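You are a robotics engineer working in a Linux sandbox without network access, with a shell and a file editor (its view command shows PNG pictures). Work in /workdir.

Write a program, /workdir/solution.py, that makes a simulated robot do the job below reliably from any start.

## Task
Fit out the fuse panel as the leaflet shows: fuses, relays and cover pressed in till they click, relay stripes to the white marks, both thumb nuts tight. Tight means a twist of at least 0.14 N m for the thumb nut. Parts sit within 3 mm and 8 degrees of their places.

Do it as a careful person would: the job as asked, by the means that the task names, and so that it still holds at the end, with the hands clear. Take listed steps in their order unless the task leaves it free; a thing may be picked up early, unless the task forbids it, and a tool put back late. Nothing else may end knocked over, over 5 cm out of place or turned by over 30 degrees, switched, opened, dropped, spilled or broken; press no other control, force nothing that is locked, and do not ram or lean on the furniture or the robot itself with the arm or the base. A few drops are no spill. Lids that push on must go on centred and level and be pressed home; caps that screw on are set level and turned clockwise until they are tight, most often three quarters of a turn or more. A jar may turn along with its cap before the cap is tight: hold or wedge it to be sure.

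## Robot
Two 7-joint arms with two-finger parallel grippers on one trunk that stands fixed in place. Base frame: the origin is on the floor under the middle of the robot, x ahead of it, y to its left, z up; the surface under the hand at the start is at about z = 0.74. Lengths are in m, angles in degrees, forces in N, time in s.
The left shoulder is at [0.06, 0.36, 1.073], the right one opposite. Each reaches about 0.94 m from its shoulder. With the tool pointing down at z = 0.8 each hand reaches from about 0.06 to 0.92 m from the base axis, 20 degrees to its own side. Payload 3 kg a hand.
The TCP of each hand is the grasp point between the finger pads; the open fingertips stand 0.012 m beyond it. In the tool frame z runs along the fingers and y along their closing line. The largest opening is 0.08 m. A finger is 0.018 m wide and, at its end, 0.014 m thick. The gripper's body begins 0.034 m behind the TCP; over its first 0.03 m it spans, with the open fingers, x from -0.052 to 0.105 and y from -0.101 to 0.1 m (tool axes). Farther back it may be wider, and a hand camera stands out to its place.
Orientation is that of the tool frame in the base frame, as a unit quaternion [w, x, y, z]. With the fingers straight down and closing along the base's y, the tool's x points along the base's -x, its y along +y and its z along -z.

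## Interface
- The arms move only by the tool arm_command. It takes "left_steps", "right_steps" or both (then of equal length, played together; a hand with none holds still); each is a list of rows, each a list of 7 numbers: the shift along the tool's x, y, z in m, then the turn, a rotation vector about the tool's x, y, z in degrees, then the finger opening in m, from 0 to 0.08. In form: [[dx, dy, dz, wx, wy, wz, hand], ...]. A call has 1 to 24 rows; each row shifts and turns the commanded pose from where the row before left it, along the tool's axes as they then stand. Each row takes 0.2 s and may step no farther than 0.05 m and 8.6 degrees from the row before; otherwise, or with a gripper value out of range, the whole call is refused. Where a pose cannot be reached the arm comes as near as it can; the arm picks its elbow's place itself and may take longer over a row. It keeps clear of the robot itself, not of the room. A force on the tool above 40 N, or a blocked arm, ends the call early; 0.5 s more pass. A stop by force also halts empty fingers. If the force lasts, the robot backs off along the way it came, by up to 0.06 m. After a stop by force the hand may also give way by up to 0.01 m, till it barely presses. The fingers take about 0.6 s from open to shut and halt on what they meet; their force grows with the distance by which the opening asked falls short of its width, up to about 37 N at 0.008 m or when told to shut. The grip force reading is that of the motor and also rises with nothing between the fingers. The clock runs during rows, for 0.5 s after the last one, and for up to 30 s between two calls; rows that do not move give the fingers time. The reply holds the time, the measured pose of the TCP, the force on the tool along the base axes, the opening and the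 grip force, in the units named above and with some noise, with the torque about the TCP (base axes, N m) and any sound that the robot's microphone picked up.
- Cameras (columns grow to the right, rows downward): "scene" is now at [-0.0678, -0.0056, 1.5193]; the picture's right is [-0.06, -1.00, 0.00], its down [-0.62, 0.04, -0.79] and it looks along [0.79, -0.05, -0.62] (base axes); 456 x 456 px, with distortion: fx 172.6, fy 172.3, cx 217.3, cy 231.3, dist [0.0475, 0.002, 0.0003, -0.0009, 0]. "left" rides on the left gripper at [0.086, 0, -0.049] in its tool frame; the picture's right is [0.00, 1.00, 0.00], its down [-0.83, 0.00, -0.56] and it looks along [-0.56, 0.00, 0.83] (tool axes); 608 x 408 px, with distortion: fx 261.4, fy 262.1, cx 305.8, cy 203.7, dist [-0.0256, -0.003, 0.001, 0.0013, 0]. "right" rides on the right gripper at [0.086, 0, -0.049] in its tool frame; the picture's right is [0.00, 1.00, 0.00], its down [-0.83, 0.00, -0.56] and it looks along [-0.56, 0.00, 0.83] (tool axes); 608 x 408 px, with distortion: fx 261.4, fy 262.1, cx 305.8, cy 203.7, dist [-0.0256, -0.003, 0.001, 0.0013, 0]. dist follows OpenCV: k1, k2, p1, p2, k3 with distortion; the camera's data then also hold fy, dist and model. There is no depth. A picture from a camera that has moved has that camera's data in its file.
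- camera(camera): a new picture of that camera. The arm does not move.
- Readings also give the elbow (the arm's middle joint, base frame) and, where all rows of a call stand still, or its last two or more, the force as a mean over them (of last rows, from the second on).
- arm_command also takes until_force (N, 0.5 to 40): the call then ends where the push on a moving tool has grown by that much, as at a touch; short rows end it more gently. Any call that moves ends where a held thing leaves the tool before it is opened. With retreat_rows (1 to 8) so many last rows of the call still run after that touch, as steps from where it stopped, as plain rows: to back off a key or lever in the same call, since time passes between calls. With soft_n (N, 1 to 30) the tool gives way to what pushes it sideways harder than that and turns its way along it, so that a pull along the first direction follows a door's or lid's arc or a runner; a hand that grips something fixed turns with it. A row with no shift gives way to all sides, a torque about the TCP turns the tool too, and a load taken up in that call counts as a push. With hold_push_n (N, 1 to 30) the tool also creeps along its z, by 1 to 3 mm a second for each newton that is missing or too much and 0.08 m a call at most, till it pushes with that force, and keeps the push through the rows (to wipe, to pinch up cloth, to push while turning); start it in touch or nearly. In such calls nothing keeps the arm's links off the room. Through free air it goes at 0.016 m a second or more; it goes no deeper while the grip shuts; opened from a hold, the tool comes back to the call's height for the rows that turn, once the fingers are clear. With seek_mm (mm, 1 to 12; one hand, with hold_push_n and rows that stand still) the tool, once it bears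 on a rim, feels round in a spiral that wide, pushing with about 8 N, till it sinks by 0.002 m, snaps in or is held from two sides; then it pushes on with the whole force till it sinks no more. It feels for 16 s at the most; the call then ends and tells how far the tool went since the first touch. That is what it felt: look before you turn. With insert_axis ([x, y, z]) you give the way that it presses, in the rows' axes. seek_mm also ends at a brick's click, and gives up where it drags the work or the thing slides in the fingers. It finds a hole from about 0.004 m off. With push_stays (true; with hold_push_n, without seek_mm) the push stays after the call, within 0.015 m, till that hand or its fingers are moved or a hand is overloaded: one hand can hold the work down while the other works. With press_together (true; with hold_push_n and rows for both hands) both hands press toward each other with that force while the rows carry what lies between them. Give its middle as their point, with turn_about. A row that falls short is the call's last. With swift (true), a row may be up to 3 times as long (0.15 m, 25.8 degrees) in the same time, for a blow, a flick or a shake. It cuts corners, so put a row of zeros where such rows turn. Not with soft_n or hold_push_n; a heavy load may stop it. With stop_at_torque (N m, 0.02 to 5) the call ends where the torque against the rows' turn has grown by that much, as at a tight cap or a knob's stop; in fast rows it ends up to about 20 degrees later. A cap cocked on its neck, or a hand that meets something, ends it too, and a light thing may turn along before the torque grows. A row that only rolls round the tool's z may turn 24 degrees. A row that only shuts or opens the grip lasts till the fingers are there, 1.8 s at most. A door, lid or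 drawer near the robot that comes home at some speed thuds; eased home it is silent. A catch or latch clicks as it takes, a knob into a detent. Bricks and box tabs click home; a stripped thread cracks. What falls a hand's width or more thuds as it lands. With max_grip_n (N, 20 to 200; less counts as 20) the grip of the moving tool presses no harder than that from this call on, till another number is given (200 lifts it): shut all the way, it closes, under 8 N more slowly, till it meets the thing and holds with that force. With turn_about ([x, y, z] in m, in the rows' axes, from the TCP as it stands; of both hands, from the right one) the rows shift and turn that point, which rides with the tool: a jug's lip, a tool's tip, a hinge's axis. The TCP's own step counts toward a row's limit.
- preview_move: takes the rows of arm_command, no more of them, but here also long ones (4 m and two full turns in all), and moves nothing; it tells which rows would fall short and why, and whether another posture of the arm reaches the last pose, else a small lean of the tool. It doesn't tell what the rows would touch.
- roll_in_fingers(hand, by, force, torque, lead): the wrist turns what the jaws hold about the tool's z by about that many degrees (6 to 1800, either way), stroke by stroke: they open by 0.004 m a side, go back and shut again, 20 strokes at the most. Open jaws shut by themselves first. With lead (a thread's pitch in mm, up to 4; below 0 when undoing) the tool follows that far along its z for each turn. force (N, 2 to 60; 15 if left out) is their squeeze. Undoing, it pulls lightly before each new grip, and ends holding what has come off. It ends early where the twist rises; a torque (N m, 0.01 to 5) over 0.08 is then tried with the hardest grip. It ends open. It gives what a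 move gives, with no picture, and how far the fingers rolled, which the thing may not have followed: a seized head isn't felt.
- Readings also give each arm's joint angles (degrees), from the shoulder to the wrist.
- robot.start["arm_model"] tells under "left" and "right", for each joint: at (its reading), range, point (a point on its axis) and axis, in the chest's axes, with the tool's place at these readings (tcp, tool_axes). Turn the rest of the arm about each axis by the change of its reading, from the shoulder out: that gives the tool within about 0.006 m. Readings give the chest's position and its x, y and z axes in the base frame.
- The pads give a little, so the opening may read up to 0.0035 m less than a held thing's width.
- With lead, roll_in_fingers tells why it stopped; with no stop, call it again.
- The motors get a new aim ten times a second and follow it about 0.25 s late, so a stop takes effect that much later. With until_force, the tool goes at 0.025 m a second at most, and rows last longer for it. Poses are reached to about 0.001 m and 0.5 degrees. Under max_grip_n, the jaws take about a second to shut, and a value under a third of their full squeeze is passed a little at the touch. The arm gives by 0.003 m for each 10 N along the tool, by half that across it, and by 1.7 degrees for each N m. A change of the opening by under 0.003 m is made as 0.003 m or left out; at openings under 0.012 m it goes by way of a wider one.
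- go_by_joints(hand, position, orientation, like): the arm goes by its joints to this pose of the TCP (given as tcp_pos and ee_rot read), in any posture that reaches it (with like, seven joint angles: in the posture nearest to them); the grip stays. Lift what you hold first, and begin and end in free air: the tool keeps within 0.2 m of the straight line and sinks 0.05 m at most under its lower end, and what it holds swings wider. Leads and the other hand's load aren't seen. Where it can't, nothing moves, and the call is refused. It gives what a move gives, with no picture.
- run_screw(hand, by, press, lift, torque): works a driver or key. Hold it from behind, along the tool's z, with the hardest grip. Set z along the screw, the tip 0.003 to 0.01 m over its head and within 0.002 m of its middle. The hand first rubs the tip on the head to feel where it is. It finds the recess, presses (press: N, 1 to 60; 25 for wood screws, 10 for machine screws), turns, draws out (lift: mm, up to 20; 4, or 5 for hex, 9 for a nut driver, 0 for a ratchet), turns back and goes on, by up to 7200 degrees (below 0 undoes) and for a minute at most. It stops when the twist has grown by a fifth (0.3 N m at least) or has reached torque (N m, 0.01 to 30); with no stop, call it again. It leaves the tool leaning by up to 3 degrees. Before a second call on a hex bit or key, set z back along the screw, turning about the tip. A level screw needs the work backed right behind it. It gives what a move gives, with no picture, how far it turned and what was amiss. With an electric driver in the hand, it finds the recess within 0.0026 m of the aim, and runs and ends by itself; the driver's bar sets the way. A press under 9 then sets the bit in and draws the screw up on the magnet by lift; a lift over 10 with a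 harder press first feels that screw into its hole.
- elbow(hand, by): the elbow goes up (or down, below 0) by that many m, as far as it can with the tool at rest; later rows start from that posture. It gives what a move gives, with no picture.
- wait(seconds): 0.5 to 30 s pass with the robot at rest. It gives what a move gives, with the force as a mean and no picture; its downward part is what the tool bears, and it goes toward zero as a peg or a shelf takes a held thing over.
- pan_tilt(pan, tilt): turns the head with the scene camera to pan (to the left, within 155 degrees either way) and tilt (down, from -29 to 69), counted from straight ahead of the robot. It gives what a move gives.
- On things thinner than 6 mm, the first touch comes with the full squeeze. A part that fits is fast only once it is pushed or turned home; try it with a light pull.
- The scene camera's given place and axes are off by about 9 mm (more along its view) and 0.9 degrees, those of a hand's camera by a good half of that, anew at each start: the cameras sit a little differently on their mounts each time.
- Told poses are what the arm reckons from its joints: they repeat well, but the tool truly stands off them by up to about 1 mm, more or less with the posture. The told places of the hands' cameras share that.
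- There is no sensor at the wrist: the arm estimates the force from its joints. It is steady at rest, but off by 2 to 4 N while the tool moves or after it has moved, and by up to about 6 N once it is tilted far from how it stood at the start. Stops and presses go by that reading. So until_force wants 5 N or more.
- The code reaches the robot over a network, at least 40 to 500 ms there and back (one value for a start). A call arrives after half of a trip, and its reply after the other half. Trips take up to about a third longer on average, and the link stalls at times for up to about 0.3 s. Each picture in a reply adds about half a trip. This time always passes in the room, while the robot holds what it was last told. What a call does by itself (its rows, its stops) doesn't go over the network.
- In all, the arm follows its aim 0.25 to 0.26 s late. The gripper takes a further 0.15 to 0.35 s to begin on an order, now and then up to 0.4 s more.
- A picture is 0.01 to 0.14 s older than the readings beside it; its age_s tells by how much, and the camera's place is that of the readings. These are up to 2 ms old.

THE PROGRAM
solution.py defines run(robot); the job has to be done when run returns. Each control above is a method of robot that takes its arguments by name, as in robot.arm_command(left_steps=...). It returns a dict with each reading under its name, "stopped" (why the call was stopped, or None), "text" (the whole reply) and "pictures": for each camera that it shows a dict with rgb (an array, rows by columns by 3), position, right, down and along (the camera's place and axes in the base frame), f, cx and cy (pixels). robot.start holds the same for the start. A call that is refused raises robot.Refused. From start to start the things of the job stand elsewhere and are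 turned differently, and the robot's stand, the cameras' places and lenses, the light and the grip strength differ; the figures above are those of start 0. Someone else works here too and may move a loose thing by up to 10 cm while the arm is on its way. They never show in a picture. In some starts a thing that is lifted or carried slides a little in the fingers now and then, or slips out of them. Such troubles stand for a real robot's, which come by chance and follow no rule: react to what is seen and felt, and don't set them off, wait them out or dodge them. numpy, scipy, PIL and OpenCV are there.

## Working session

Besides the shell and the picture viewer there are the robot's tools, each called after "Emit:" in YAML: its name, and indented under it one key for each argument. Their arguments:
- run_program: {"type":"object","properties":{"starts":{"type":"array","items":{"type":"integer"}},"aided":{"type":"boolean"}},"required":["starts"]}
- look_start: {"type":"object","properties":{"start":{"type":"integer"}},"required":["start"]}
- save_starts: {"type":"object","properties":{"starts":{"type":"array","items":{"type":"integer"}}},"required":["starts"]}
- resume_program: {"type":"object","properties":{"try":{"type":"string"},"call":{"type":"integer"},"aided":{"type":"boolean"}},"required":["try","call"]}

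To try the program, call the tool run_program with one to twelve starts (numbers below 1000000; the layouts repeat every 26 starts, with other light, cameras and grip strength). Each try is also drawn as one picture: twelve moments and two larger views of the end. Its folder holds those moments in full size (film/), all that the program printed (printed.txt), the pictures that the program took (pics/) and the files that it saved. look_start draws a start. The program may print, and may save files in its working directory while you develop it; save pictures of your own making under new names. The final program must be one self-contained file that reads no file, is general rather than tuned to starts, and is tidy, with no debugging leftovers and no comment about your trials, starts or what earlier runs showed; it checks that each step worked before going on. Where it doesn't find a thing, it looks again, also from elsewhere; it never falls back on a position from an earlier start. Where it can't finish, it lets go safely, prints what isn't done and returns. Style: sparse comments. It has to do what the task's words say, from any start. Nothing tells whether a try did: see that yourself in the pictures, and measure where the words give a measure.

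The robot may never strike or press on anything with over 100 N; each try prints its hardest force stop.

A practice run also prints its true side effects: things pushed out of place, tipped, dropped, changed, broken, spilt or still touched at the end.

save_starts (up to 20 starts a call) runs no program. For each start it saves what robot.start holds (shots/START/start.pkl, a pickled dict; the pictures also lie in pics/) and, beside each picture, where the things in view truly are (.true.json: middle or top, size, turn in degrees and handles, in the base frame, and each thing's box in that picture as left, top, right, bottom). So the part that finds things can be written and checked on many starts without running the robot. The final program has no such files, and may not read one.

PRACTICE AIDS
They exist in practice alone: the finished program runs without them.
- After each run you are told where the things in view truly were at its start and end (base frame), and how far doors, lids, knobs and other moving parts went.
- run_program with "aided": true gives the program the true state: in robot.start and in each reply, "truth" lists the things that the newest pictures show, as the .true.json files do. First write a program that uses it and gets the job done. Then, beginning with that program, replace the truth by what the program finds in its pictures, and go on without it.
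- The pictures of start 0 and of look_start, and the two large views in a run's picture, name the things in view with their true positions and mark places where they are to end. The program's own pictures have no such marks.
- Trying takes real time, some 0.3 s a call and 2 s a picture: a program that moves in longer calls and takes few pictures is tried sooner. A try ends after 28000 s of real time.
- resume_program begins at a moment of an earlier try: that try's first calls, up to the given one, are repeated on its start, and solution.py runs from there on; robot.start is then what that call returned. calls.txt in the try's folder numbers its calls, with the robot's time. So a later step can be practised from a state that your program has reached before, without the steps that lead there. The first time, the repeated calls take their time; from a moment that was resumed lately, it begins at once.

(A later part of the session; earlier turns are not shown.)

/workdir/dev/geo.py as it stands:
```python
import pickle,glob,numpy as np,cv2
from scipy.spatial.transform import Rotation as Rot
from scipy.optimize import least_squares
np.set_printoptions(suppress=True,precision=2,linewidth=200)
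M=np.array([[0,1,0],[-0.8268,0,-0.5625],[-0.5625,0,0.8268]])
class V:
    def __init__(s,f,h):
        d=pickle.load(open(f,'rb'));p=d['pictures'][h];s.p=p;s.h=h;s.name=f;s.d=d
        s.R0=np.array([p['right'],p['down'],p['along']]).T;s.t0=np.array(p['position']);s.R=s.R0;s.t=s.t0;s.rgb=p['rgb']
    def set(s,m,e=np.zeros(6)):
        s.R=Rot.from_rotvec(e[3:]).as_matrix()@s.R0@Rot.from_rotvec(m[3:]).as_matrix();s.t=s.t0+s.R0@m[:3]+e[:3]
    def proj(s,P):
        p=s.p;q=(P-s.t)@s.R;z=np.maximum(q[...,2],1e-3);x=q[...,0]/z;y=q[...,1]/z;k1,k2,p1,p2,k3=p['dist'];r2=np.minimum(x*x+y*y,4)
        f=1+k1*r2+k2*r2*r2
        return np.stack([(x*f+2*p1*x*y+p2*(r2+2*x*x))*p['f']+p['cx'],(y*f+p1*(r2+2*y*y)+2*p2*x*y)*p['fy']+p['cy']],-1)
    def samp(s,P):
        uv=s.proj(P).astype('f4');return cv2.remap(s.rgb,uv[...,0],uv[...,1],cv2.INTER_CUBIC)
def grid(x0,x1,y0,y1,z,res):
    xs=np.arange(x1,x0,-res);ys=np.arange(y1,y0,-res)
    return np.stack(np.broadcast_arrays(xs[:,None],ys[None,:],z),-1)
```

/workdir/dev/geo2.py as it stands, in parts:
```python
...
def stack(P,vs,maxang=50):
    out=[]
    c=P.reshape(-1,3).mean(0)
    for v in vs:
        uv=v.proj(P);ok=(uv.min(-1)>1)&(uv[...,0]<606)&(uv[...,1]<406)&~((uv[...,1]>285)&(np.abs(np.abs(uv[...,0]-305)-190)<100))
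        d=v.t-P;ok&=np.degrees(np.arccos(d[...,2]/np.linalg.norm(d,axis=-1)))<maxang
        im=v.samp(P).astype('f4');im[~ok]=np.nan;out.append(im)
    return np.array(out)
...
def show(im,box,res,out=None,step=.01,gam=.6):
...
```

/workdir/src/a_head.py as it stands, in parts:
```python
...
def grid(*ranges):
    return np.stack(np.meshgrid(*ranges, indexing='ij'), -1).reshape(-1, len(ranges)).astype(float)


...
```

Emit:
run_program:
  starts: [0,1,2,3,4,5,6,7,8,9,10,11]
  aided: true

```text
start 0: the program ran to its end; ended at 71 s after 54 calls; force stops 0; side effects: none; picture: runs/013_start0/film.png
truly, at the start (base frame, m): copper link middle [0.556, -0.226, 0.755], turned 7.0 degrees; green fuse middle [0.492, 0.102, 0.744], turned -103.0 degrees; yellow fuse middle [0.795, 0.011, 0.749], turned -16.0 degrees; orange fuse middle [0.525, 0.2, 0.744], turned -134.0 degrees; yellow fuse middle [0.45, -0.047, 0.744], turned -106.0 degrees; blue fuse middle [0.464, 0.201, 0.744], turned 6.0 degrees; green fuse middle [0.53, -0.112, 0.744], turned 139.0 degrees; red fuse middle [0.491, 0.023, 0.744], turned 84.0 degrees; yellow fuse middle [0.552, 0.069, 0.744], turned 139.0 degrees; black relay middle [0.796, -0.27, 0.753], turned -111.0 degrees; blue relay middle [0.814, -0.154, 0.753], turned 15.0 degrees; black relay middle [0.674, -0.44, 0.753], turned 157.0 degrees; brown relay middle [0.879, -0.38, 0.753], turned -90.0 degrees; thumb nut middle [0.533, -0.365, 0.746], turned -87.0 degrees; thumb nut middle [0.768, -0.4, 0.746], turned 92.0 degrees; fuse cover middle [0.668, 0.388, 0.76], turned -3.0 degrees
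truly, at the end (base frame, m): copper link middle [0.556, -0.226, 0.755], turned 7.0 degrees; green fuse middle [0.492, 0.102, 0.744], turned -103.0 degrees; yellow fuse middle [0.795, 0.011, 0.749], turned -16.0 degrees; orange fuse middle [0.525, 0.2, 0.744], turned -134.0 degrees; yellow fuse middle [0.45, -0.047, 0.744], turned -106.0 degrees; blue fuse middle [0.464, 0.201, 0.744], turned 6.0 degrees; green fuse middle [0.53, -0.112, 0.744], turned 139.0 degrees; red fuse middle [0.491, 0.023, 0.744], turned 84.0 degrees; yellow fuse middle [0.552, 0.069, 0.744], turned 139.0 degrees; black relay middle [0.796, -0.27, 0.753], turned -111.0 degrees; blue relay middle [0.814, -0.154, 0.753], turned 15.0 degrees; black relay middle [0.674, -0.44, 0.753], turned 157.0 degrees; brown relay middle [0.879, -0.38, 0.753], turned -90.0 degrees; thumb nut middle [0.533, -0.365, 0.746], turned -87.0 degrees; thumb nut middle [0.768, -0.4, 0.746], turned 92.0 degrees; fuse cover middle [0.668, 0.388, 0.76], turned -3.0 degrees
FAIL left None [ 0.7  -0.06  0.92]
FAIL right None [0.7  0.   0.92]

start 1: the program ran to its end; ended at 78 s after 54 calls; force stops 0; side effects: none; picture: runs/013_start1/film.png
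truly, at the start (base frame, m): copper link middle [0.643, -0.185, 0.755], turned 4.0 degrees; green fuse middle [0.59, -0.004, 0.744], turned 97.0 degrees; yellow fuse middle [0.903, 0.247, 0.744], turned -16.0 degrees; orange fuse middle [0.743, 0.276, 0.763], turned 94.0 degrees; yellow fuse middle [0.6, 0.448, 0.744], turned -74.0 degrees; blue fuse middle [0.482, 0.073, 0.744], turned 0.0 degrees; green fuse middle [0.542, 0.342, 0.744], turned -127.0 degrees; red fuse middle [0.75, 0.209, 0.746], turned 166.0 degrees; yellow fuse middle [0.585, 0.054, 0.744], turned -174.0 degrees; black relay middle [0.82, 0.064, 0.761], turned -40.0 degrees; blue relay middle [0.472, -0.318, 0.753], turned 35.0 degrees; black relay middle [0.575, -0.313, 0.753], turned -140.0 degrees; brown relay middle [0.828, -0.116, 0.753], turned -82.0 degrees; thumb nut middle [0.546, -0.007, 0.746], turned 9.0 degrees; thumb nut middle [0.719, -0.122, 0.746], turned 13.0 degrees; fuse cover middle [0.823, 0.418, 0.76], turned -72.0 degrees
truly, at the end (base frame, m): copper link middle [0.643, -0.185, 0.755], turned 4.0 degrees; green fuse middle [0.59, -0.004, 0.744], turned 97.0 degrees; yellow fuse middle [0.903, 0.247, 0.744], turned -16.0 degrees; orange fuse middle [0.743, 0.276, 0.763], turned 94.0 degrees; yellow fuse middle [0.6, 0.448, 0.744], turned -74.0 degrees; blue fuse middle [0.482, 0.073, 0.744], turned 0.0 degrees; green fuse middle [0.542, 0.342, 0.744], turned -127.0 degrees; red fuse middle [0.75, 0.209, 0.746], turned 166.0 degrees; yellow fuse middle [0.585, 0.054, 0.744], turned -174.0 degrees; black relay middle [0.82, 0.064, 0.761], turned -40.0 degrees; blue relay middle [0.472, -0.318, 0.753], turned 35.0 degrees; black relay middle [0.575, -0.313, 0.753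], turned -140.0 degrees; brown relay middle [0.828, -0.116, 0.753], turned -82.0 degrees; thumb nut middle [0.546, -0.007, 0.746], turned 9.0 degrees; thumb nut middle [0.719, -0.122, 0.746], turned 13.0 degrees; fuse cover middle [0.823, 0.418, 0.76], turned -72.0 degrees
FAIL left None [ 0.7  -0.06  0.92]
FAIL right None [ 0.7  -0.    0.92]

start 2: the program ran to its end; ended at 65 s after 54 calls; force stops 0; side effects: none; picture: runs/013_start2/film.png
truly, at the start (base frame, m): copper link middle [0.584, -0.275, 0.755], turned 2.0 degrees; green fuse middle [0.426, 0.223, 0.744], turned 34.0 degrees; yellow fuse middle [0.759, 0.058, 0.748], turned 68.0 degrees; orange fuse middle [0.755, 0.267, 0.744], turned -53.0 degrees; yellow fuse middle [0.832, 0.253, 0.744], turned -2.0 degrees; blue fuse middle [0.599, 0.161, 0.747], turned 99.0 degrees; green fuse middle [0.756, 0.113, 0.744], turned 97.0 degrees; red fuse middle [0.5, 0.102, 0.744], turned -155.0 degrees; yellow fuse middle [0.497, 0.19, 0.744], turned -51.0 degrees; black relay middle [0.51, -0.172, 0.753], turned -68.0 degrees; blue relay middle [0.676, -0.422, 0.753], turned -81.0 degrees; black relay middle [0.785, -0.049, 0.759], turned -8.0 degrees; brown relay middle [0.512, 0.015, 0.753], turned -5.0 degrees; thumb nut middle [0.436, -0.309, 0.746], turned 34.0 degrees; thumb nut middle [0.47, -0.062, 0.746], turned -56.0 degrees; fuse cover middle [0.932, 0.332, 0.76], turned 163.0 degrees
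truly, at the end (base frame, m): copper link middle [0.584, -0.275, 0.755], turned 2.0 degrees; green fuse middle [0.426, 0.223, 0.744], turned 34.0 degrees; yellow fuse middle [0.759, 0.058, 0.748], turned 68.0 degrees; orange fuse middle [0.755, 0.267, 0.744], turned -53.0 degrees; yellow fuse middle [0.832, 0.253, 0.744], turned -2.0 degrees; blue fuse middle [0.599, 0.161, 0.747], turned 99.0 degrees; green fuse middle [0.756, 0.113, 0.744], turned 97.0 degrees; red fuse middle [0.5, 0.102, 0.744], turned -155.0 degrees; yellow fuse middle [0.497, 0.19, 0.744], turned -51.0 degrees; black relay middle [0.51, -0.172, 0.753], turned -68.0 degrees; blue relay middle [0.676, -0.422, 0.753], turned -81.0 degrees; black relay middle [0.785, -0.049, 0.759], turned -8.0 degrees; brown relay middle [0.512, 0.015, 0.753], turned -5.0 degrees; thumb nut middle [0.436, -0.309, 0.746], turned 34.0 degrees; thumb nut middle [0.47, -0.062, 0.746], turned -56.0 degrees; fuse cover middle [0.932, 0.332, 0.76], turned 163.0 degrees
FAIL left None [ 0.7  -0.06  0.92]
FAIL right None [ 0.7  -0.    0.92]

start 3: the program ran to its end; ended at 80 s after 54 calls; force stops 0; side effects: none; picture: runs/013_start3/film.png
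truly, at the start (base frame, m): copper link middle [0.6, -0.242, 0.755], turned 1.0 degrees; green fuse middle [0.738, 0.211, 0.744], turned -70.0 degrees; yellow fuse middle [0.509, 0.191, 0.744], turned -31.0 degrees; orange fuse middle [0.573, 0.299, 0.745], turned 180.0 degrees; yellow fuse middle [0.721, 0.477, 0.744], turned 81.0 degrees; blue fuse middle [0.484, 0.04, 0.744], turned -120.0 degrees; green fuse middle [0.562, 0.006, 0.744], turned 45.0 degrees; red fuse middle [0.658, 0.16, 0.744], turned -131.0 degrees; yellow fuse middle [0.519, 0.268, 0.744], turned -128.0 degrees; black relay middle [0.758, -0.022, 0.753], turned -13.0 degrees; blue relay middle [0.526, -0.065, 0.753], turned 176.0 degrees; black relay middle [0.416, -0.195, 0.753], turned -13.0 degrees; brown relay middle [0.452, -0.088, 0.753], turned -136.0 degrees; thumb nut middle [0.786, -0.201, 0.746], turned -168.0 degrees; thumb nut middle [0.496, -0.256, 0.746], turned -63.0 degrees; fuse cover middle [0.811, 0.295, 0.76], turned -95.0 degrees
truly, at the end (base frame, m): copper link middle [0.6, -0.242, 0.755], turned 1.0 degrees; green fuse middle [0.738, 0.211, 0.744], turned -70.0 degrees; yellow fuse middle [0.509, 0.191, 0.744], turned -31.0 degrees; orange fuse middle [0.573, 0.299, 0.745], turned 180.0 degrees; yellow fuse middle [0.721, 0.477, 0.744], turned 81.0 degrees; blue fuse middle [0.484, 0.04, 0.744], turned -120.0 degrees; green fuse middle [0.562, 0.006, 0.744], turned 45.0 degrees; red fuse middle [0.658, 0.16, 0.744], turned -131.0 degrees; yellow fuse middle [0.519, 0.268, 0.744], turned -128.0 degrees; black relay middle [0.758, -0.022, 0.753], turned -13.0 degrees; blue relay middle [0.526, -0.065, 0.753], turned 176.0 degrees; black relay middle [0.416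, -0.195, 0.753], turned -13.0 degrees; brown relay middle [0.452, -0.088, 0.753], turned -136.0 degrees; thumb nut middle [0.786, -0.201, 0.746], turned -168.0 degrees; thumb nut middle [0.496, -0.256, 0.746], turned -63.0 degrees; fuse cover middle [0.811, 0.295, 0.76], turned -95.0 degrees
FAIL left None [ 0.7  -0.06  0.92]
FAIL right None [ 0.7  -0.    0.92]

start 4: the program ran to its end; ended at 59 s after 54 calls; force stops 0; side effects: none; picture: runs/013_start4/film.png
truly, at the start (base frame, m): copper link middle [0.553, -0.372, 0.755], turned 23.0 degrees; green fuse middle [0.856, 0.156, 0.744], turned 36.0 degrees; yellow fuse middle [0.674, 0.076, 0.744], turned 70.0 degrees; orange fuse middle [0.535, 0.219, 0.744], turned 135.0 degrees; yellow fuse middle [0.83, -0.042, 0.744], turned -180.0 degrees; blue fuse middle [0.555, -0.177, 0.744], turned -109.0 degrees; green fuse middle [0.836, 0.05, 0.744], turned -6.0 degrees; red fuse middle [0.541, 0.307, 0.744], turned -174.0 degrees; yellow fuse middle [0.794, -0.002, 0.748], turned 1.0 degrees; black relay middle [0.558, -0.28, 0.753], turned -174.0 degrees; blue relay middle [0.648, -0.411, 0.756], turned -149.0 degrees; black relay middle [0.811, -0.109, 0.753], turned -158.0 degrees; brown relay middle [0.783, -0.49, 0.753], turned -63.0 degrees; thumb nut middle [0.642, -0.268, 0.746], turned 36.0 degrees; thumb nut middle [0.813, -0.311, 0.746], turned -39.0 degrees; fuse cover middle [0.758, 0.204, 0.76], turned -98.0 degrees
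truly, at the end (base frame, m): copper link middle [0.553, -0.372, 0.755], turned 23.0 degrees; green fuse middle [0.856, 0.156, 0.744], turned 36.0 degrees; yellow fuse middle [0.674, 0.076, 0.744], turned 70.0 degrees; orange fuse middle [0.535, 0.219, 0.744], turned 135.0 degrees; yellow fuse middle [0.83, -0.042, 0.744], turned -180.0 degrees; blue fuse middle [0.555, -0.177, 0.744], turned -109.0 degrees; green fuse middle [0.836, 0.05, 0.744], turned -6.0 degrees; red fuse middle [0.541, 0.307, 0.744], turned -174.0 degrees; yellow fuse middle [0.794, -0.002, 0.748], turned 1.0 degrees; black relay middle [0.558, -0.28, 0.753], turned -174.0 degrees; blue relay middle [0.648, -0.411, 0.756], turned -149.0 degrees; black relay middle [0.811, -0.109, 0.753], turned -158.0 degrees; brown relay middle [0.783, -0.49, 0.753], turned -63.0 degrees; thumb nut middle [0.642, -0.268, 0.746], turned 36.0 degrees; thumb nut middle [0.813, -0.311, 0.746], turned -39.0 degrees; fuse cover middle [0.758, 0.204, 0.76], turned -98.0 degrees
FAIL left None [ 0.7  -0.06  0.92]
FAIL right None [ 0.7  -0.    0.92]

start 5: the program ran to its end; ended at 59 s after 54 calls; force stops 0; side effects: none; picture: runs/013_start5/film.png
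truly, at the start (base frame, m): copper link middle [0.544, -0.27, 0.755], turned 38.0 degrees; green fuse middle [0.783, 0.181, 0.744], turned -78.0 degrees; yellow fuse middle [0.832, 0.014, 0.744], turned -4.0 degrees; orange fuse middle [0.547, 0.305, 0.744], turned -131.0 degrees; yellow fuse middle [0.472, 0.188, 0.744], turned -124.0 degrees; blue fuse middle [0.762, 0.105, 0.75], turned 97.0 degrees; green fuse middle [0.492, 0.083, 0.744], turned 101.0 degrees; red fuse middle [0.693, 0.161, 0.745], turned 156.0 degrees; yellow fuse middle [0.557, 0.01, 0.744], turned -52.0 degrees; black relay middle [0.58, -0.481, 0.753], turned -130.0 degrees; blue relay middle [0.819, -0.097, 0.753], turned 25.0 degrees; black relay middle [0.652, -0.425, 0.753], turned -118.0 degrees; brown relay middle [0.487, -0.105, 0.753], turned -83.0 degrees; thumb nut middle [0.829, -0.143, 0.746], turned 88.0 degrees; thumb nut middle [0.848, -0.295, 0.746], turned 9.0 degrees; fuse cover middle [0.866, 0.364, 0.76], turned -140.0 degrees
truly, at the end (base frame, m): copper link middle [0.544, -0.27, 0.755], turned 38.0 degrees; green fuse middle [0.783, 0.181, 0.744], turned -78.0 degrees; yellow fuse middle [0.832, 0.014, 0.744], turned -4.0 degrees; orange fuse middle [0.547, 0.305, 0.744], turned -131.0 degrees; yellow fuse middle [0.472, 0.188, 0.744], turned -124.0 degrees; blue fuse middle [0.762, 0.105, 0.75], turned 97.0 degrees; green fuse middle [0.492, 0.083, 0.744], turned 101.0 degrees; red fuse middle [0.693, 0.161, 0.745], turned 156.0 degrees; yellow fuse middle [0.557, 0.01, 0.744], turned -52.0 degrees; black relay middle [0.58, -0.481, 0.753], turned -130.0 degrees; blue relay middle [0.819, -0.097, 0.753], turned 25.0 degrees; black relay middle [0.652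, -0.425, 0.753], turned -118.0 degrees; brown relay middle [0.487, -0.105, 0.753], turned -83.0 degrees; thumb nut middle [0.829, -0.143, 0.746], turned 88.0 degrees; thumb nut middle [0.848, -0.295, 0.746], turned 9.0 degrees; fuse cover middle [0.866, 0.364, 0.76], turned -140.0 degrees
FAIL left None [ 0.7  -0.06  0.92]
FAIL right None [ 0.7  -0.    0.92]

start 6: the program ran to its end; ended at 82 s after 54 calls; force stops 0; side effects: none; picture: runs/013_start6/film.png
truly, at the start (base frame, m): copper link middle [0.457, -0.141, 0.755], turned 7.0 degrees; green fuse middle [0.547, 0.095, 0.744], turned -103.0 degrees; yellow fuse middle [0.483, 0.098, 0.744], turned 116.0 degrees; orange fuse middle [0.778, 0.123, 0.75], turned 176.0 degrees; yellow fuse middle [0.514, 0.173, 0.744], turned -104.0 degrees; blue fuse middle [0.706, 0.485, 0.744], turned -179.0 degrees; green fuse middle [0.527, 0.296, 0.744], turned 3.0 degrees; red fuse middle [0.421, 0.278, 0.744], turned 99.0 degrees; yellow fuse middle [0.743, 0.253, 0.744], turned -35.0 degrees; black relay middle [0.781, -0.113, 0.753], turned -42.0 degrees; blue relay middle [0.52, -0.256, 0.753], turned 174.0 degrees; black relay middle [0.786, -0.011, 0.759], turned -25.0 degrees; brown relay middle [0.775, -0.381, 0.753], turned -126.0 degrees; thumb nut middle [0.598, -0.133, 0.746], turned 12.0 degrees; thumb nut middle [0.677, -0.447, 0.746], turned -147.0 degrees; fuse cover middle [0.864, 0.351, 0.76], turned -139.0 degrees
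truly, at the end (base frame, m): copper link middle [0.457, -0.141, 0.755], turned 7.0 degrees; green fuse middle [0.547, 0.095, 0.744], turned -103.0 degrees; yellow fuse middle [0.483, 0.098, 0.744], turned 116.0 degrees; orange fuse middle [0.778, 0.123, 0.75], turned 176.0 degrees; yellow fuse middle [0.514, 0.173, 0.744], turned -104.0 degrees; blue fuse middle [0.706, 0.485, 0.744], turned -179.0 degrees; green fuse middle [0.527, 0.296, 0.744], turned 3.0 degrees; red fuse middle [0.421, 0.278, 0.744], turned 99.0 degrees; yellow fuse middle [0.743, 0.253, 0.744], turned -35.0 degrees; black relay middle [0.781, -0.113, 0.753], turned -42.0 degrees; blue relay middle [0.52, -0.256, 0.753], turned 174.0 degrees; black relay middle [0.786, -0.011, 0.759], turned -25.0 degrees; brown relay middle [0.775, -0.381, 0.753], turned -126.0 degrees; thumb nut middle [0.598, -0.133, 0.746], turned 12.0 degrees; thumb nut middle [0.677, -0.447, 0.746], turned -147.0 degrees; fuse cover middle [0.864, 0.351, 0.76], turned -139.0 degrees
FAIL left None [ 0.7  -0.06  0.92]
FAIL right None [0.7  0.   0.92]

start 7: the program ran to its end; ended at 66 s after 54 calls; force stops 0; side effects: none; picture: runs/013_start7/film.png
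truly, at the start (base frame, m): copper link middle [0.577, -0.276, 0.755], turned 3.0 degrees; green fuse middle [0.827, 0.072, 0.744], turned -108.0 degrees; yellow fuse middle [0.751, 0.156, 0.744], turned -2.0 degrees; orange fuse middle [0.656, 0.173, 0.746], turned -78.0 degrees; yellow fuse middle [0.488, 0.224, 0.744], turned 71.0 degrees; blue fuse middle [0.542, 0.038, 0.744], turned -103.0 degrees; green fuse middle [0.424, 0.066, 0.744], turned 110.0 degrees; red fuse middle [0.777, 0.389, 0.744], turned 131.0 degrees; yellow fuse middle [0.788, -0.024, 0.75], turned -5.0 degrees; black relay middle [0.801, -0.152, 0.753], turned -54.0 degrees; blue relay middle [0.846, -0.267, 0.753], turned -132.0 degrees; black relay middle [0.471, -0.072, 0.753], turned -171.0 degrees; brown relay middle [0.702, -0.381, 0.753], turned -94.0 degrees; thumb nut middle [0.541, -0.381, 0.746], turned 30.0 degrees; thumb nut middle [0.504, -0.026, 0.746], turned -172.0 degrees; fuse cover middle [0.93, 0.301, 0.76], turned -169.0 degrees
truly, at the end (base frame, m): copper link middle [0.577, -0.276, 0.755], turned 3.0 degrees; green fuse middle [0.827, 0.072, 0.744], turned -108.0 degrees; yellow fuse middle [0.751, 0.156, 0.744], turned -2.0 degrees; orange fuse middle [0.656, 0.173, 0.746], turned -78.0 degrees; yellow fuse middle [0.488, 0.224, 0.744], turned 71.0 degrees; blue fuse middle [0.542, 0.038, 0.744], turned -103.0 degrees; green fuse middle [0.424, 0.066, 0.744], turned 110.0 degrees; red fuse middle [0.777, 0.389, 0.744], turned 131.0 degrees; yellow fuse middle [0.788, -0.024, 0.75], turned -5.0 degrees; black relay middle [0.801, -0.152, 0.753], turned -54.0 degrees; blue relay middle [0.846, -0.267, 0.753], turned -132.0 degrees; black relay middle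 [0.471, -0.072, 0.753], turned -171.0 degrees; brown relay middle [0.702, -0.381, 0.753], turned -94.0 degrees; thumb nut middle [0.541, -0.381, 0.746], turned 30.0 degrees; thumb nut middle [0.504, -0.026, 0.746], turned -172.0 degrees; fuse cover middle [0.93, 0.301, 0.76], turned -169.0 degrees
FAIL left None [ 0.7  -0.06  0.92]
FAIL right None [ 0.7  -0.    0.92]

start 8: the program ran to its end; ended at 61 s after 54 calls; force stops 0; side effects: none; picture: runs/013_start8/film.png
truly, at the start (base frame, m): copper link middle [0.577, -0.283, 0.755], turned -29.0 degrees; green fuse middle [0.577, 0.402, 0.744], turned 116.0 degrees; yellow fuse middle [0.649, 0.111, 0.744], turned 61.0 degrees; orange fuse middle [0.503, -0.092, 0.744], turned 153.0 degrees; yellow fuse middle [0.778, 0.306, 0.744], turned 101.0 degrees; blue fuse middle [0.534, -0.033, 0.744], turned -66.0 degrees; green fuse middle [0.706, 0.352, 0.744], turned 180.0 degrees; red fuse middle [0.818, 0.11, 0.744], turned 74.0 degrees; yellow fuse middle [0.534, 0.106, 0.744], turned 144.0 degrees; black relay middle [0.494, -0.401, 0.753], turned -142.0 degrees; blue relay middle [0.506, -0.165, 0.753], turned -1.0 degrees; black relay middle [0.813, -0.242, 0.753], turned 153.0 degrees; brown relay middle [0.657, -0.544, 0.753], turned 107.0 degrees; thumb nut middle [0.75, -0.431, 0.746], turned -83.0 degrees; thumb nut middle [0.804, -0.193, 0.746], turned 67.0 degrees; fuse cover middle [0.87, 0.197, 0.76], turned -2.0 degrees
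truly, at the end (base frame, m): copper link middle [0.577, -0.283, 0.755], turned -29.0 degrees; green fuse middle [0.577, 0.402, 0.744], turned 116.0 degrees; yellow fuse middle [0.649, 0.111, 0.744], turned 61.0 degrees; orange fuse middle [0.503, -0.092, 0.744], turned 153.0 degrees; yellow fuse middle [0.778, 0.306, 0.744], turned 101.0 degrees; blue fuse middle [0.534, -0.033, 0.744], turned -66.0 degrees; green fuse middle [0.706, 0.352, 0.744], turned 180.0 degrees; red fuse middle [0.818, 0.11, 0.744], turned 74.0 degrees; yellow fuse middle [0.534, 0.106, 0.744], turned 144.0 degrees; black relay middle [0.494, -0.401, 0.753], turned -142.0 degrees; blue relay middle [0.506, -0.165, 0.753], turned -1.0 degrees; black relay middle [0.813, -0.242, 0.753], turned 153.0 degrees; brown relay middle [0.657, -0.544, 0.753], turned 107.0 degrees; thumb nut middle [0.75, -0.431, 0.746], turned -83.0 degrees; thumb nut middle [0.804, -0.193, 0.746], turned 67.0 degrees; fuse cover middle [0.87, 0.197, 0.76], turned -2.0 degrees
FAIL left None [ 0.7  -0.06  0.92]
FAIL right None [0.7  0.   0.92]

start 9: the program ran to its end; ended at 60 s after 54 calls; force stops 0; side effects: none; picture: runs/013_start9/film.png
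truly, at the start (base frame, m): copper link middle [0.584, -0.19, 0.755], turned 12.0 degrees; green fuse middle [0.5, -0.007, 0.744], turned -100.0 degrees; yellow fuse middle [0.62, 0.539, 0.744], turned 40.0 degrees; orange fuse middle [0.505, 0.461, 0.744], turned -76.0 degrees; yellow fuse middle [0.437, 0.361, 0.744], turned -136.0 degrees; blue fuse middle [0.449, 0.042, 0.744], turned 72.0 degrees; green fuse middle [0.885, 0.295, 0.744], turned 79.0 degrees; red fuse middle [0.666, 0.213, 0.744], turned 58.0 degrees; yellow fuse middle [0.499, 0.229, 0.744], turned 116.0 degrees; black relay middle [0.472, -0.076, 0.753], turned 113.0 degrees; blue relay middle [0.803, -0.091, 0.753], turned 9.0 degrees; black relay middle [0.829, -0.211, 0.753], turned -83.0 degrees; brown relay middle [0.783, 0.087, 0.761], turned -5.0 degrees; thumb nut middle [0.486, -0.196, 0.746], turned -39.0 degrees; thumb nut middle [0.382, -0.179, 0.746], turned -31.0 degrees; fuse cover middle [0.77, 0.338, 0.76], turned -88.0 degrees
truly, at the end (base frame, m): copper link middle [0.584, -0.19, 0.755], turned 12.0 degrees; green fuse middle [0.5, -0.007, 0.744], turned -100.0 degrees; yellow fuse middle [0.62, 0.539, 0.744], turned 40.0 degrees; orange fuse middle [0.505, 0.461, 0.744], turned -76.0 degrees; yellow fuse middle [0.437, 0.361, 0.744], turned -136.0 degrees; blue fuse middle [0.449, 0.042, 0.744], turned 72.0 degrees; green fuse middle [0.885, 0.295, 0.744], turned 79.0 degrees; red fuse middle [0.666, 0.213, 0.744], turned 58.0 degrees; yellow fuse middle [0.499, 0.229, 0.744], turned 116.0 degrees; black relay middle [0.472, -0.076, 0.753], turned 113.0 degrees; blue relay middle [0.803, -0.091, 0.753], turned 9.0 degrees; black relay middle [0.829, -0.211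, 0.753], turned -83.0 degrees; brown relay middle [0.783, 0.087, 0.761], turned -5.0 degrees; thumb nut middle [0.486, -0.196, 0.746], turned -39.0 degrees; thumb nut middle [0.382, -0.179, 0.746], turned -31.0 degrees; fuse cover middle [0.77, 0.338, 0.76], turned -88.0 degrees
FAIL left None [ 0.7  -0.06  0.93]
FAIL right None [ 0.7  -0.    0.92]

start 10: the program ran to its end; ended at 62 s after 54 calls; force stops 0; side effects: none; picture: runs/013_start10/film.png
truly, at the start (base frame, m): copper link middle [0.512, -0.129, 0.755], turned 17.0 degrees; green fuse middle [0.564, 0.159, 0.744], turned -29.0 degrees; yellow fuse middle [0.93, 0.259, 0.744], turned -10.0 degrees; orange fuse middle [0.47, 0.215, 0.744], turned 39.0 degrees; yellow fuse middle [0.866, 0.221, 0.744], turned -44.0 degrees; blue fuse middle [0.726, 0.156, 0.744], turned 163.0 degrees; green fuse middle [0.613, 0.391, 0.744], turned 73.0 degrees; red fuse middle [0.79, 0.183, 0.744], turned 127.0 degrees; yellow fuse middle [0.539, 0.276, 0.744], turned 98.0 degrees; black relay middle [0.641, -0.271, 0.753], turned 77.0 degrees; blue relay middle [0.63, -0.33, 0.753], turned 49.0 degrees; black relay middle [0.856, -0.223, 0.753], turned -114.0 degrees; brown relay middle [0.699, -0.376, 0.753], turned -31.0 degrees; thumb nut middle [0.856, -0.455, 0.746], turned 91.0 degrees; thumb nut middle [0.545, -0.251, 0.746], turned -10.0 degrees; fuse cover middle [0.795, 0.318, 0.76], turned -87.0 degrees
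truly, at the end (base frame, m): copper link middle [0.512, -0.129, 0.755], turned 17.0 degrees; green fuse middle [0.564, 0.159, 0.744], turned -29.0 degrees; yellow fuse middle [0.93, 0.259, 0.744], turned -10.0 degrees; orange fuse middle [0.47, 0.215, 0.744], turned 39.0 degrees; yellow fuse middle [0.866, 0.221, 0.744], turned -44.0 degrees; blue fuse middle [0.726, 0.156, 0.744], turned 163.0 degrees; green fuse middle [0.613, 0.391, 0.744], turned 73.0 degrees; red fuse middle [0.79, 0.183, 0.744], turned 127.0 degrees; yellow fuse middle [0.539, 0.276, 0.744], turned 98.0 degrees; black relay middle [0.641, -0.271, 0.753], turned 77.0 degrees; blue relay middle [0.63, -0.33, 0.753], turned 49.0 degrees; black relay middle [0.856, -0.223, 0.753], turned -114.0 degrees; brown relay middle [0.699, -0.376, 0.753], turned -31.0 degrees; thumb nut middle [0.856, -0.455, 0.746], turned 91.0 degrees; thumb nut middle [0.545, -0.251, 0.746], turned -10.0 degrees; fuse cover middle [0.795, 0.318, 0.76], turned -87.0 degrees
FAIL left None [ 0.7  -0.06  0.93]
FAIL right None [0.7  0.   0.92]

start 11: the program ran to its end; ended at 70 s after 54 calls; force stops 0; side effects: none; picture: runs/013_start11/film.png
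truly, at the start (base frame, m): copper link middle [0.483, -0.113, 0.755], turned -9.0 degrees; green fuse middle [0.538, 0.095, 0.744], turned 52.0 degrees; yellow fuse middle [0.728, 0.257, 0.744], turned 167.0 degrees; orange fuse middle [0.666, 0.209, 0.744], turned -78.0 degrees; yellow fuse middle [0.842, 0.23, 0.744], turned 176.0 degrees; blue fuse middle [0.423, 0.37, 0.744], turned 141.0 degrees; green fuse middle [0.505, 0.159, 0.744], turned -136.0 degrees; red fuse middle [0.532, 0.333, 0.744], turned -31.0 degrees; yellow fuse middle [0.823, 0.329, 0.744], turned -140.0 degrees; black relay middle [0.59, -0.17, 0.753], turned 68.0 degrees; blue relay middle [0.798, -0.352, 0.753], turned 108.0 degrees; black relay middle [0.576, -0.32, 0.753], turned -78.0 degrees; brown relay middle [0.789, -0.054, 0.753], turned -70.0 degrees; thumb nut middle [0.486, 0.043, 0.746], turned 161.0 degrees; thumb nut middle [0.771, -0.125, 0.746], turned 60.0 degrees; fuse cover middle [0.598, 0.502, 0.76], turned -177.0 degrees
truly, at the end (base frame, m): copper link middle [0.483, -0.113, 0.755], turned -9.0 degrees; green fuse middle [0.538, 0.095, 0.744], turned 52.0 degrees; yellow fuse middle [0.728, 0.257, 0.744], turned 167.0 degrees; orange fuse middle [0.666, 0.209, 0.744], turned -78.0 degrees; yellow fuse middle [0.842, 0.23, 0.744], turned 176.0 degrees; blue fuse middle [0.423, 0.37, 0.744], turned 141.0 degrees; green fuse middle [0.505, 0.159, 0.744], turned -136.0 degrees; red fuse middle [0.532, 0.333, 0.744], turned -31.0 degrees; yellow fuse middle [0.823, 0.329, 0.744], turned -140.0 degrees; black relay middle [0.59, -0.17, 0.753], turned 68.0 degrees; blue relay middle [0.798, -0.352, 0.753], turned 108.0 degrees; black relay middle [0.576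, -0.32, 0.753], turned -78.0 degrees; brown relay middle [0.789, -0.054, 0.753], turned -70.0 degrees; thumb nut middle [0.486, 0.043, 0.746], turned 161.0 degrees; thumb nut middle [0.771, -0.125, 0.746], turned 60.0 degrees; fuse cover middle [0.598, 0.502, 0.76], turned -177.0 degrees
FAIL left None [ 0.7  -0.06  0.92]
FAIL right None [0.7  0.   0.92]
```

```bash
cd /workdir
tail -1 runs/013_start1/trace.txt; sed -n 1,12p runs/013_start1/trace.txt | cut -c1-220; ls runs/013_start1/pics | head -8; cat > dev/pm.py <<'EOF'
import sys,cv2,numpy as np,pickle
out,cols,scale,run=sys.argv[1],int(sys.argv[2]),float(sys.argv[3]),sys.argv[4]
ims=[]
for n in sys.argv[5:]:
    r=run
    if ':' in n: r,n=n.split(':')
    im=pickle.load(open(f'/workdir/runs/{r}/p{int(n):03d}.pkl','rb'))['rgb'][...,::-1]
    if im.shape[1]>500: im=im[::-1,::-1]
    im=cv2.resize(im.copy(),None,fx=scale,fy=scale,interpolation=cv2.INTER_CUBIC if scale>=1 else cv2.INTER_AREA)
    cv2.putText(im,n,(3,14),0,0.5,(255,0,255),1); ims.append(im)
h=max(i.shape[0] for i in ims);w=max(i.shape[1] for i in ims)
ims=[cv2.copyMakeBorder(i,0,h-i.shape[0],0,w-i.shape[1],0) for i in ims]
while len(ims)%cols: ims.append(np.zeros_like(ims[0]))
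cv2.imwrite(out,np.vstack([np.hstack(ims[i:i+cols]) for i in range(0,len(ims),cols)]))
EOF
python3 dev/pm.py tmp/m.png 3 0.8 013_start1 0 1 2 3 4 6 9 10 11 12 13 15
```

```text
[54] real 69 cpu 1
[1]   go_by_ r 0   t 2.3 [0.4198, -0.4199, 1.0193] F [0.7, -1.4, -1.2] Mz 0.0 w 0.08 q [-5, -29, -4, 156, -3, 53, -7] like [-5, -29, -4, 155, -2, 53, -8] 
[2]   go_by_ l 0   t 4.3 [0.516, 0.14, 1.0134] F [0.1, -1.0, -0.5] Mz 0.09 w 0.08 q [19, 7, 4, 116, 8, 76, 20] like [20, 7, 3, 116, 8, 76, 20] 
[3]   arm_co l 1 0.08  t 5.5 [0.5159, 0.1397, 1.0145] F [-1.5, -0.7, -0.6] Mz 0.02 w 0.08 q [19, 7, 4, 116, 8, 76, 20]  
[4]   picture 0 left
[5]   go_by_ l 0   t 8.1 [0.5963, 0.4207, 1.0137] F [1.4, 2.2, -1.8] Mz 0.19 w 0.08 q [-2, 14, -4, 107, -1, 79, -6] like [-2, 13, -4, 107, -1, 80, -6] 
[6]   arm_co l 1 0.08  t 9.2 [0.5963, 0.4202, 1.0138] F [1.6, 2.3, -1.9] Mz 0.19 w 0.08 q [-2, 13, -4, 107, -1, 79, -6]  
[7]   picture 1 left
[8]   go_by_ l 0   t 12.3 [0.7602, 0.2644, 0.985] F [-0.5, 1.0, 0.9] Mz 0.04 w 0.08 q [15, 37, -2, 78, -25, 73, -68] like [15, 37, -2, 79, -24, 72, -68] 
[9]   arm_co l 1 0.08  t 13.4 [0.7599, 0.265, 0.9853] F [-0.3, 1.2, 0.8] Mz 0.04 w 0.08 q [15, 37, -2, 79, -24, 73, -67]  
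[10]   picture 2 left
[11]   go_by_ l 0   t 15.9 [0.7036, 0.0515, 0.9171] F [0.6, 1.5, 0.1] Mz -0.01 w 0.08 q [20, 38, 5, 88, 6, 53, -80] like [21, 38, 4, 88, 7, 53, -80] 
[12]   arm_co l 1 0.08  t 17.1 [0.7036, 0.0514, 0.9171] F [0.7, 1.5, 0.1] Mz -0.02 w 0.08 q [20, 38, 5, 88, 6, 53, -80]  
000_left.json
000_left.png
000_right.json
000_right.png
000_scene.json
000_scene.png
005_left.json
005_left.png
```

View /workdir/tmp/m.png

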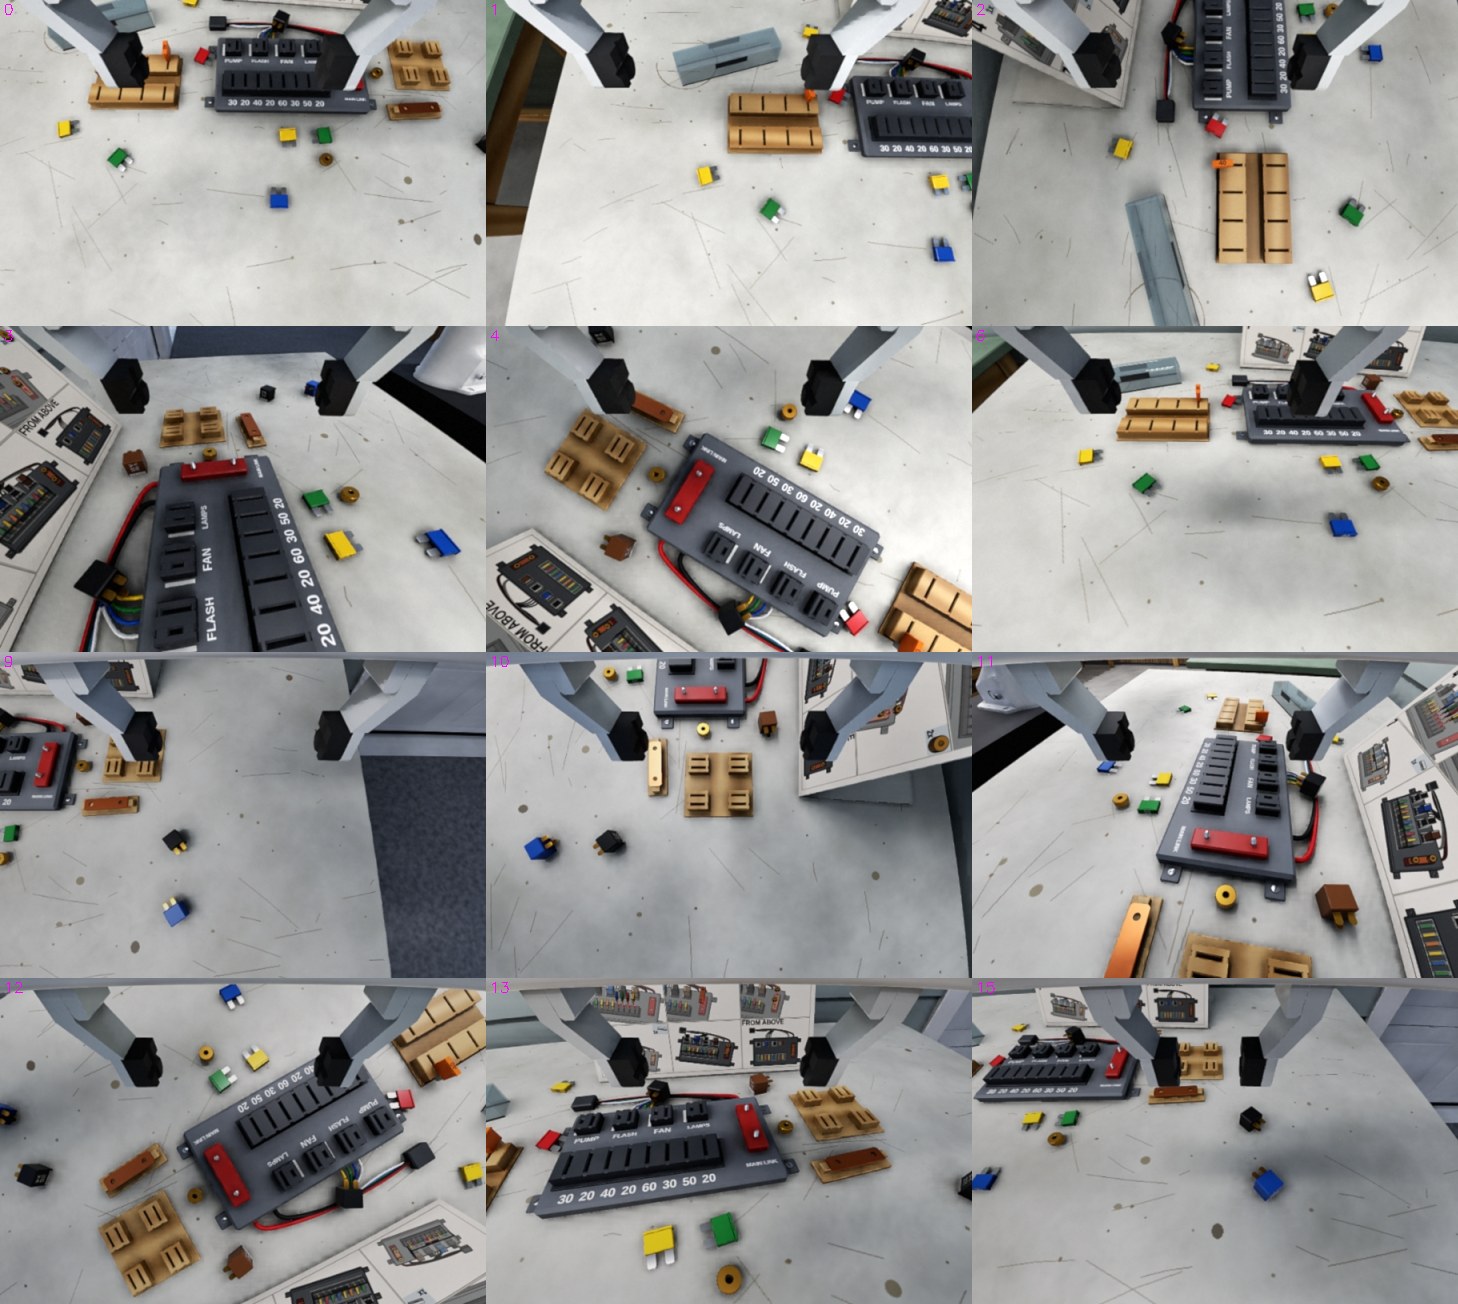

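```bash
cd /workdir && cat dev/ba.py | head -70; python3 - <<'EOF'
import sys; sys.path.insert(0,'dev')
from geo2 import *
box=(.57,.80,-.215,.125); res=.0003
out=[]
for z in (.7559,):
    im=np.nanmedian(stack(grid(*box,z,res),good,45),0); out.append(show(im,box,res,step=.02))
cv2.imwrite('tmp/m.png',np.vstack(out))
EOF
```

```text
import sys;sys.path.insert(0,'dev')
from geo import *
run=sys.argv[1]
L=[(0.5921,0.0505-0.02245*i,.008,.0107) for i in range(8)]+[(0.6815,0.0508-0.0512*i,.0072,.020) for i in range(4)]+[(0.6015,-0.1722,.006,.0235)]
L=np.array(L);pts=np.c_[L[:,:2],np.full(len(L),.757)]
vs=[V(f'{run}/L{i:02d}.pkl','left') for i in list(range(12))+[18,19]]+[V(f'{run}/R{i:02d}.pkl','right') for i in range(9)]
def meas(v,c,hx,hy,grow):
    c=c.copy()
    for it in range(4):
        P=grid(c[0]-hx-grow*(it<2),c[0]+hx+grow*(it<2),c[1]-hy,c[1]+hy,c[2],.0003)
        uv=v.proj(P)
        if uv.min()<2 or uv[...,0].max()>605 or uv[...,1].max()>405: return None
        if uv[...,1].max()>285 and (np.abs(np.abs(uv[...,0]-305)-190)<90).any(): return None
        g=v.samp(P).astype('f4').mean(2);bg=np.percentile(g,20);top=np.percentile(g,95)
        if top-bg<50: return None
        w=np.clip((g-bg)/(top-bg)-.2,0,.7);c[:2]=(P[...,:2]*w[...,None]).sum((0,1))/w.sum()
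    if w[0].mean()>.02 or w[-1].mean()>.02 or w[:,0].mean()>.05 or w[:,-1].mean()>.05: return None
    if min(g[0].mean(),g[-1].mean())<.6*bg: return None
    return v.proj(c)
mount={'left':np.zeros(6),'right':np.zeros(6)};E=np.zeros((len(vs),6))
for rnd in range(5):
    obs=[]
    for k,v in enumerate(vs):
        for j in range(len(L)):
            if rnd<2 and j<8 and k not in(0,14): continue
            uv=meas(v,pts[j],L[j,2],L[j,3]+(0.005 if rnd<2 and j>7 else 0),0.004 if rnd<2 else 0)
            if uv is not None: obs.append((k,j,*uv))
    obs=np.array(obs);K=obs[:,0].astype(int);J=obs[:,1].astype(int)
    def unpack(x): return {'left':x[:6],'right':x[6:12]},np.c_[x[13:13+2*len(L)].reshape(-1,2),np.full(len(L),x[12])],x[13+2*len(L):].reshape(-1,6)
    def res(x):
        m,p,e=unpack(x);out=[]
        for k,v in enumerate(vs):
            v.set(m[v.h],e[k]);s=K==k;out.append((v.proj(p[J[s]])-obs[s,2:]).ravel()/.25)
        out.append((e/[.0005,.0005,.0005,.001,.001,.001]).ravel());out.append(x[:12]/np.tile([.005]*3+[.01]*3,2));out.append((p[:,:2]-L[:,:2]).ravel()/.02)
        return np.concatenate(out)
    x=np.r_[mount['left'],mount['right'],pts[0,2],pts[:,:2].ravel(),E.ravel()]
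    r=least_squares(res,x,loss='soft_l1',x_scale=1e-3,max_nfev=15);mount,pts,E=unpack(r.x);rr=res(r.x)[:2*len(obs)]*.25
    print(rnd,len(obs),'med px',np.median(np.abs(rr)),np.percentile(np.abs(rr),95))
for h in mount: print(h,mount[h][:3]*1e3,np.degrees(mount[h][3:]))
print(pts*1e3);print(np.c_[E[:,:3]*1e3,np.degrees(E[:,3:])])
pickle.dump((mount,pts,{v.name:e for v,e in zip(vs,E)}),open(f'tmp/ba_{run.split("_")[-1]}.pkl','wb'))
```

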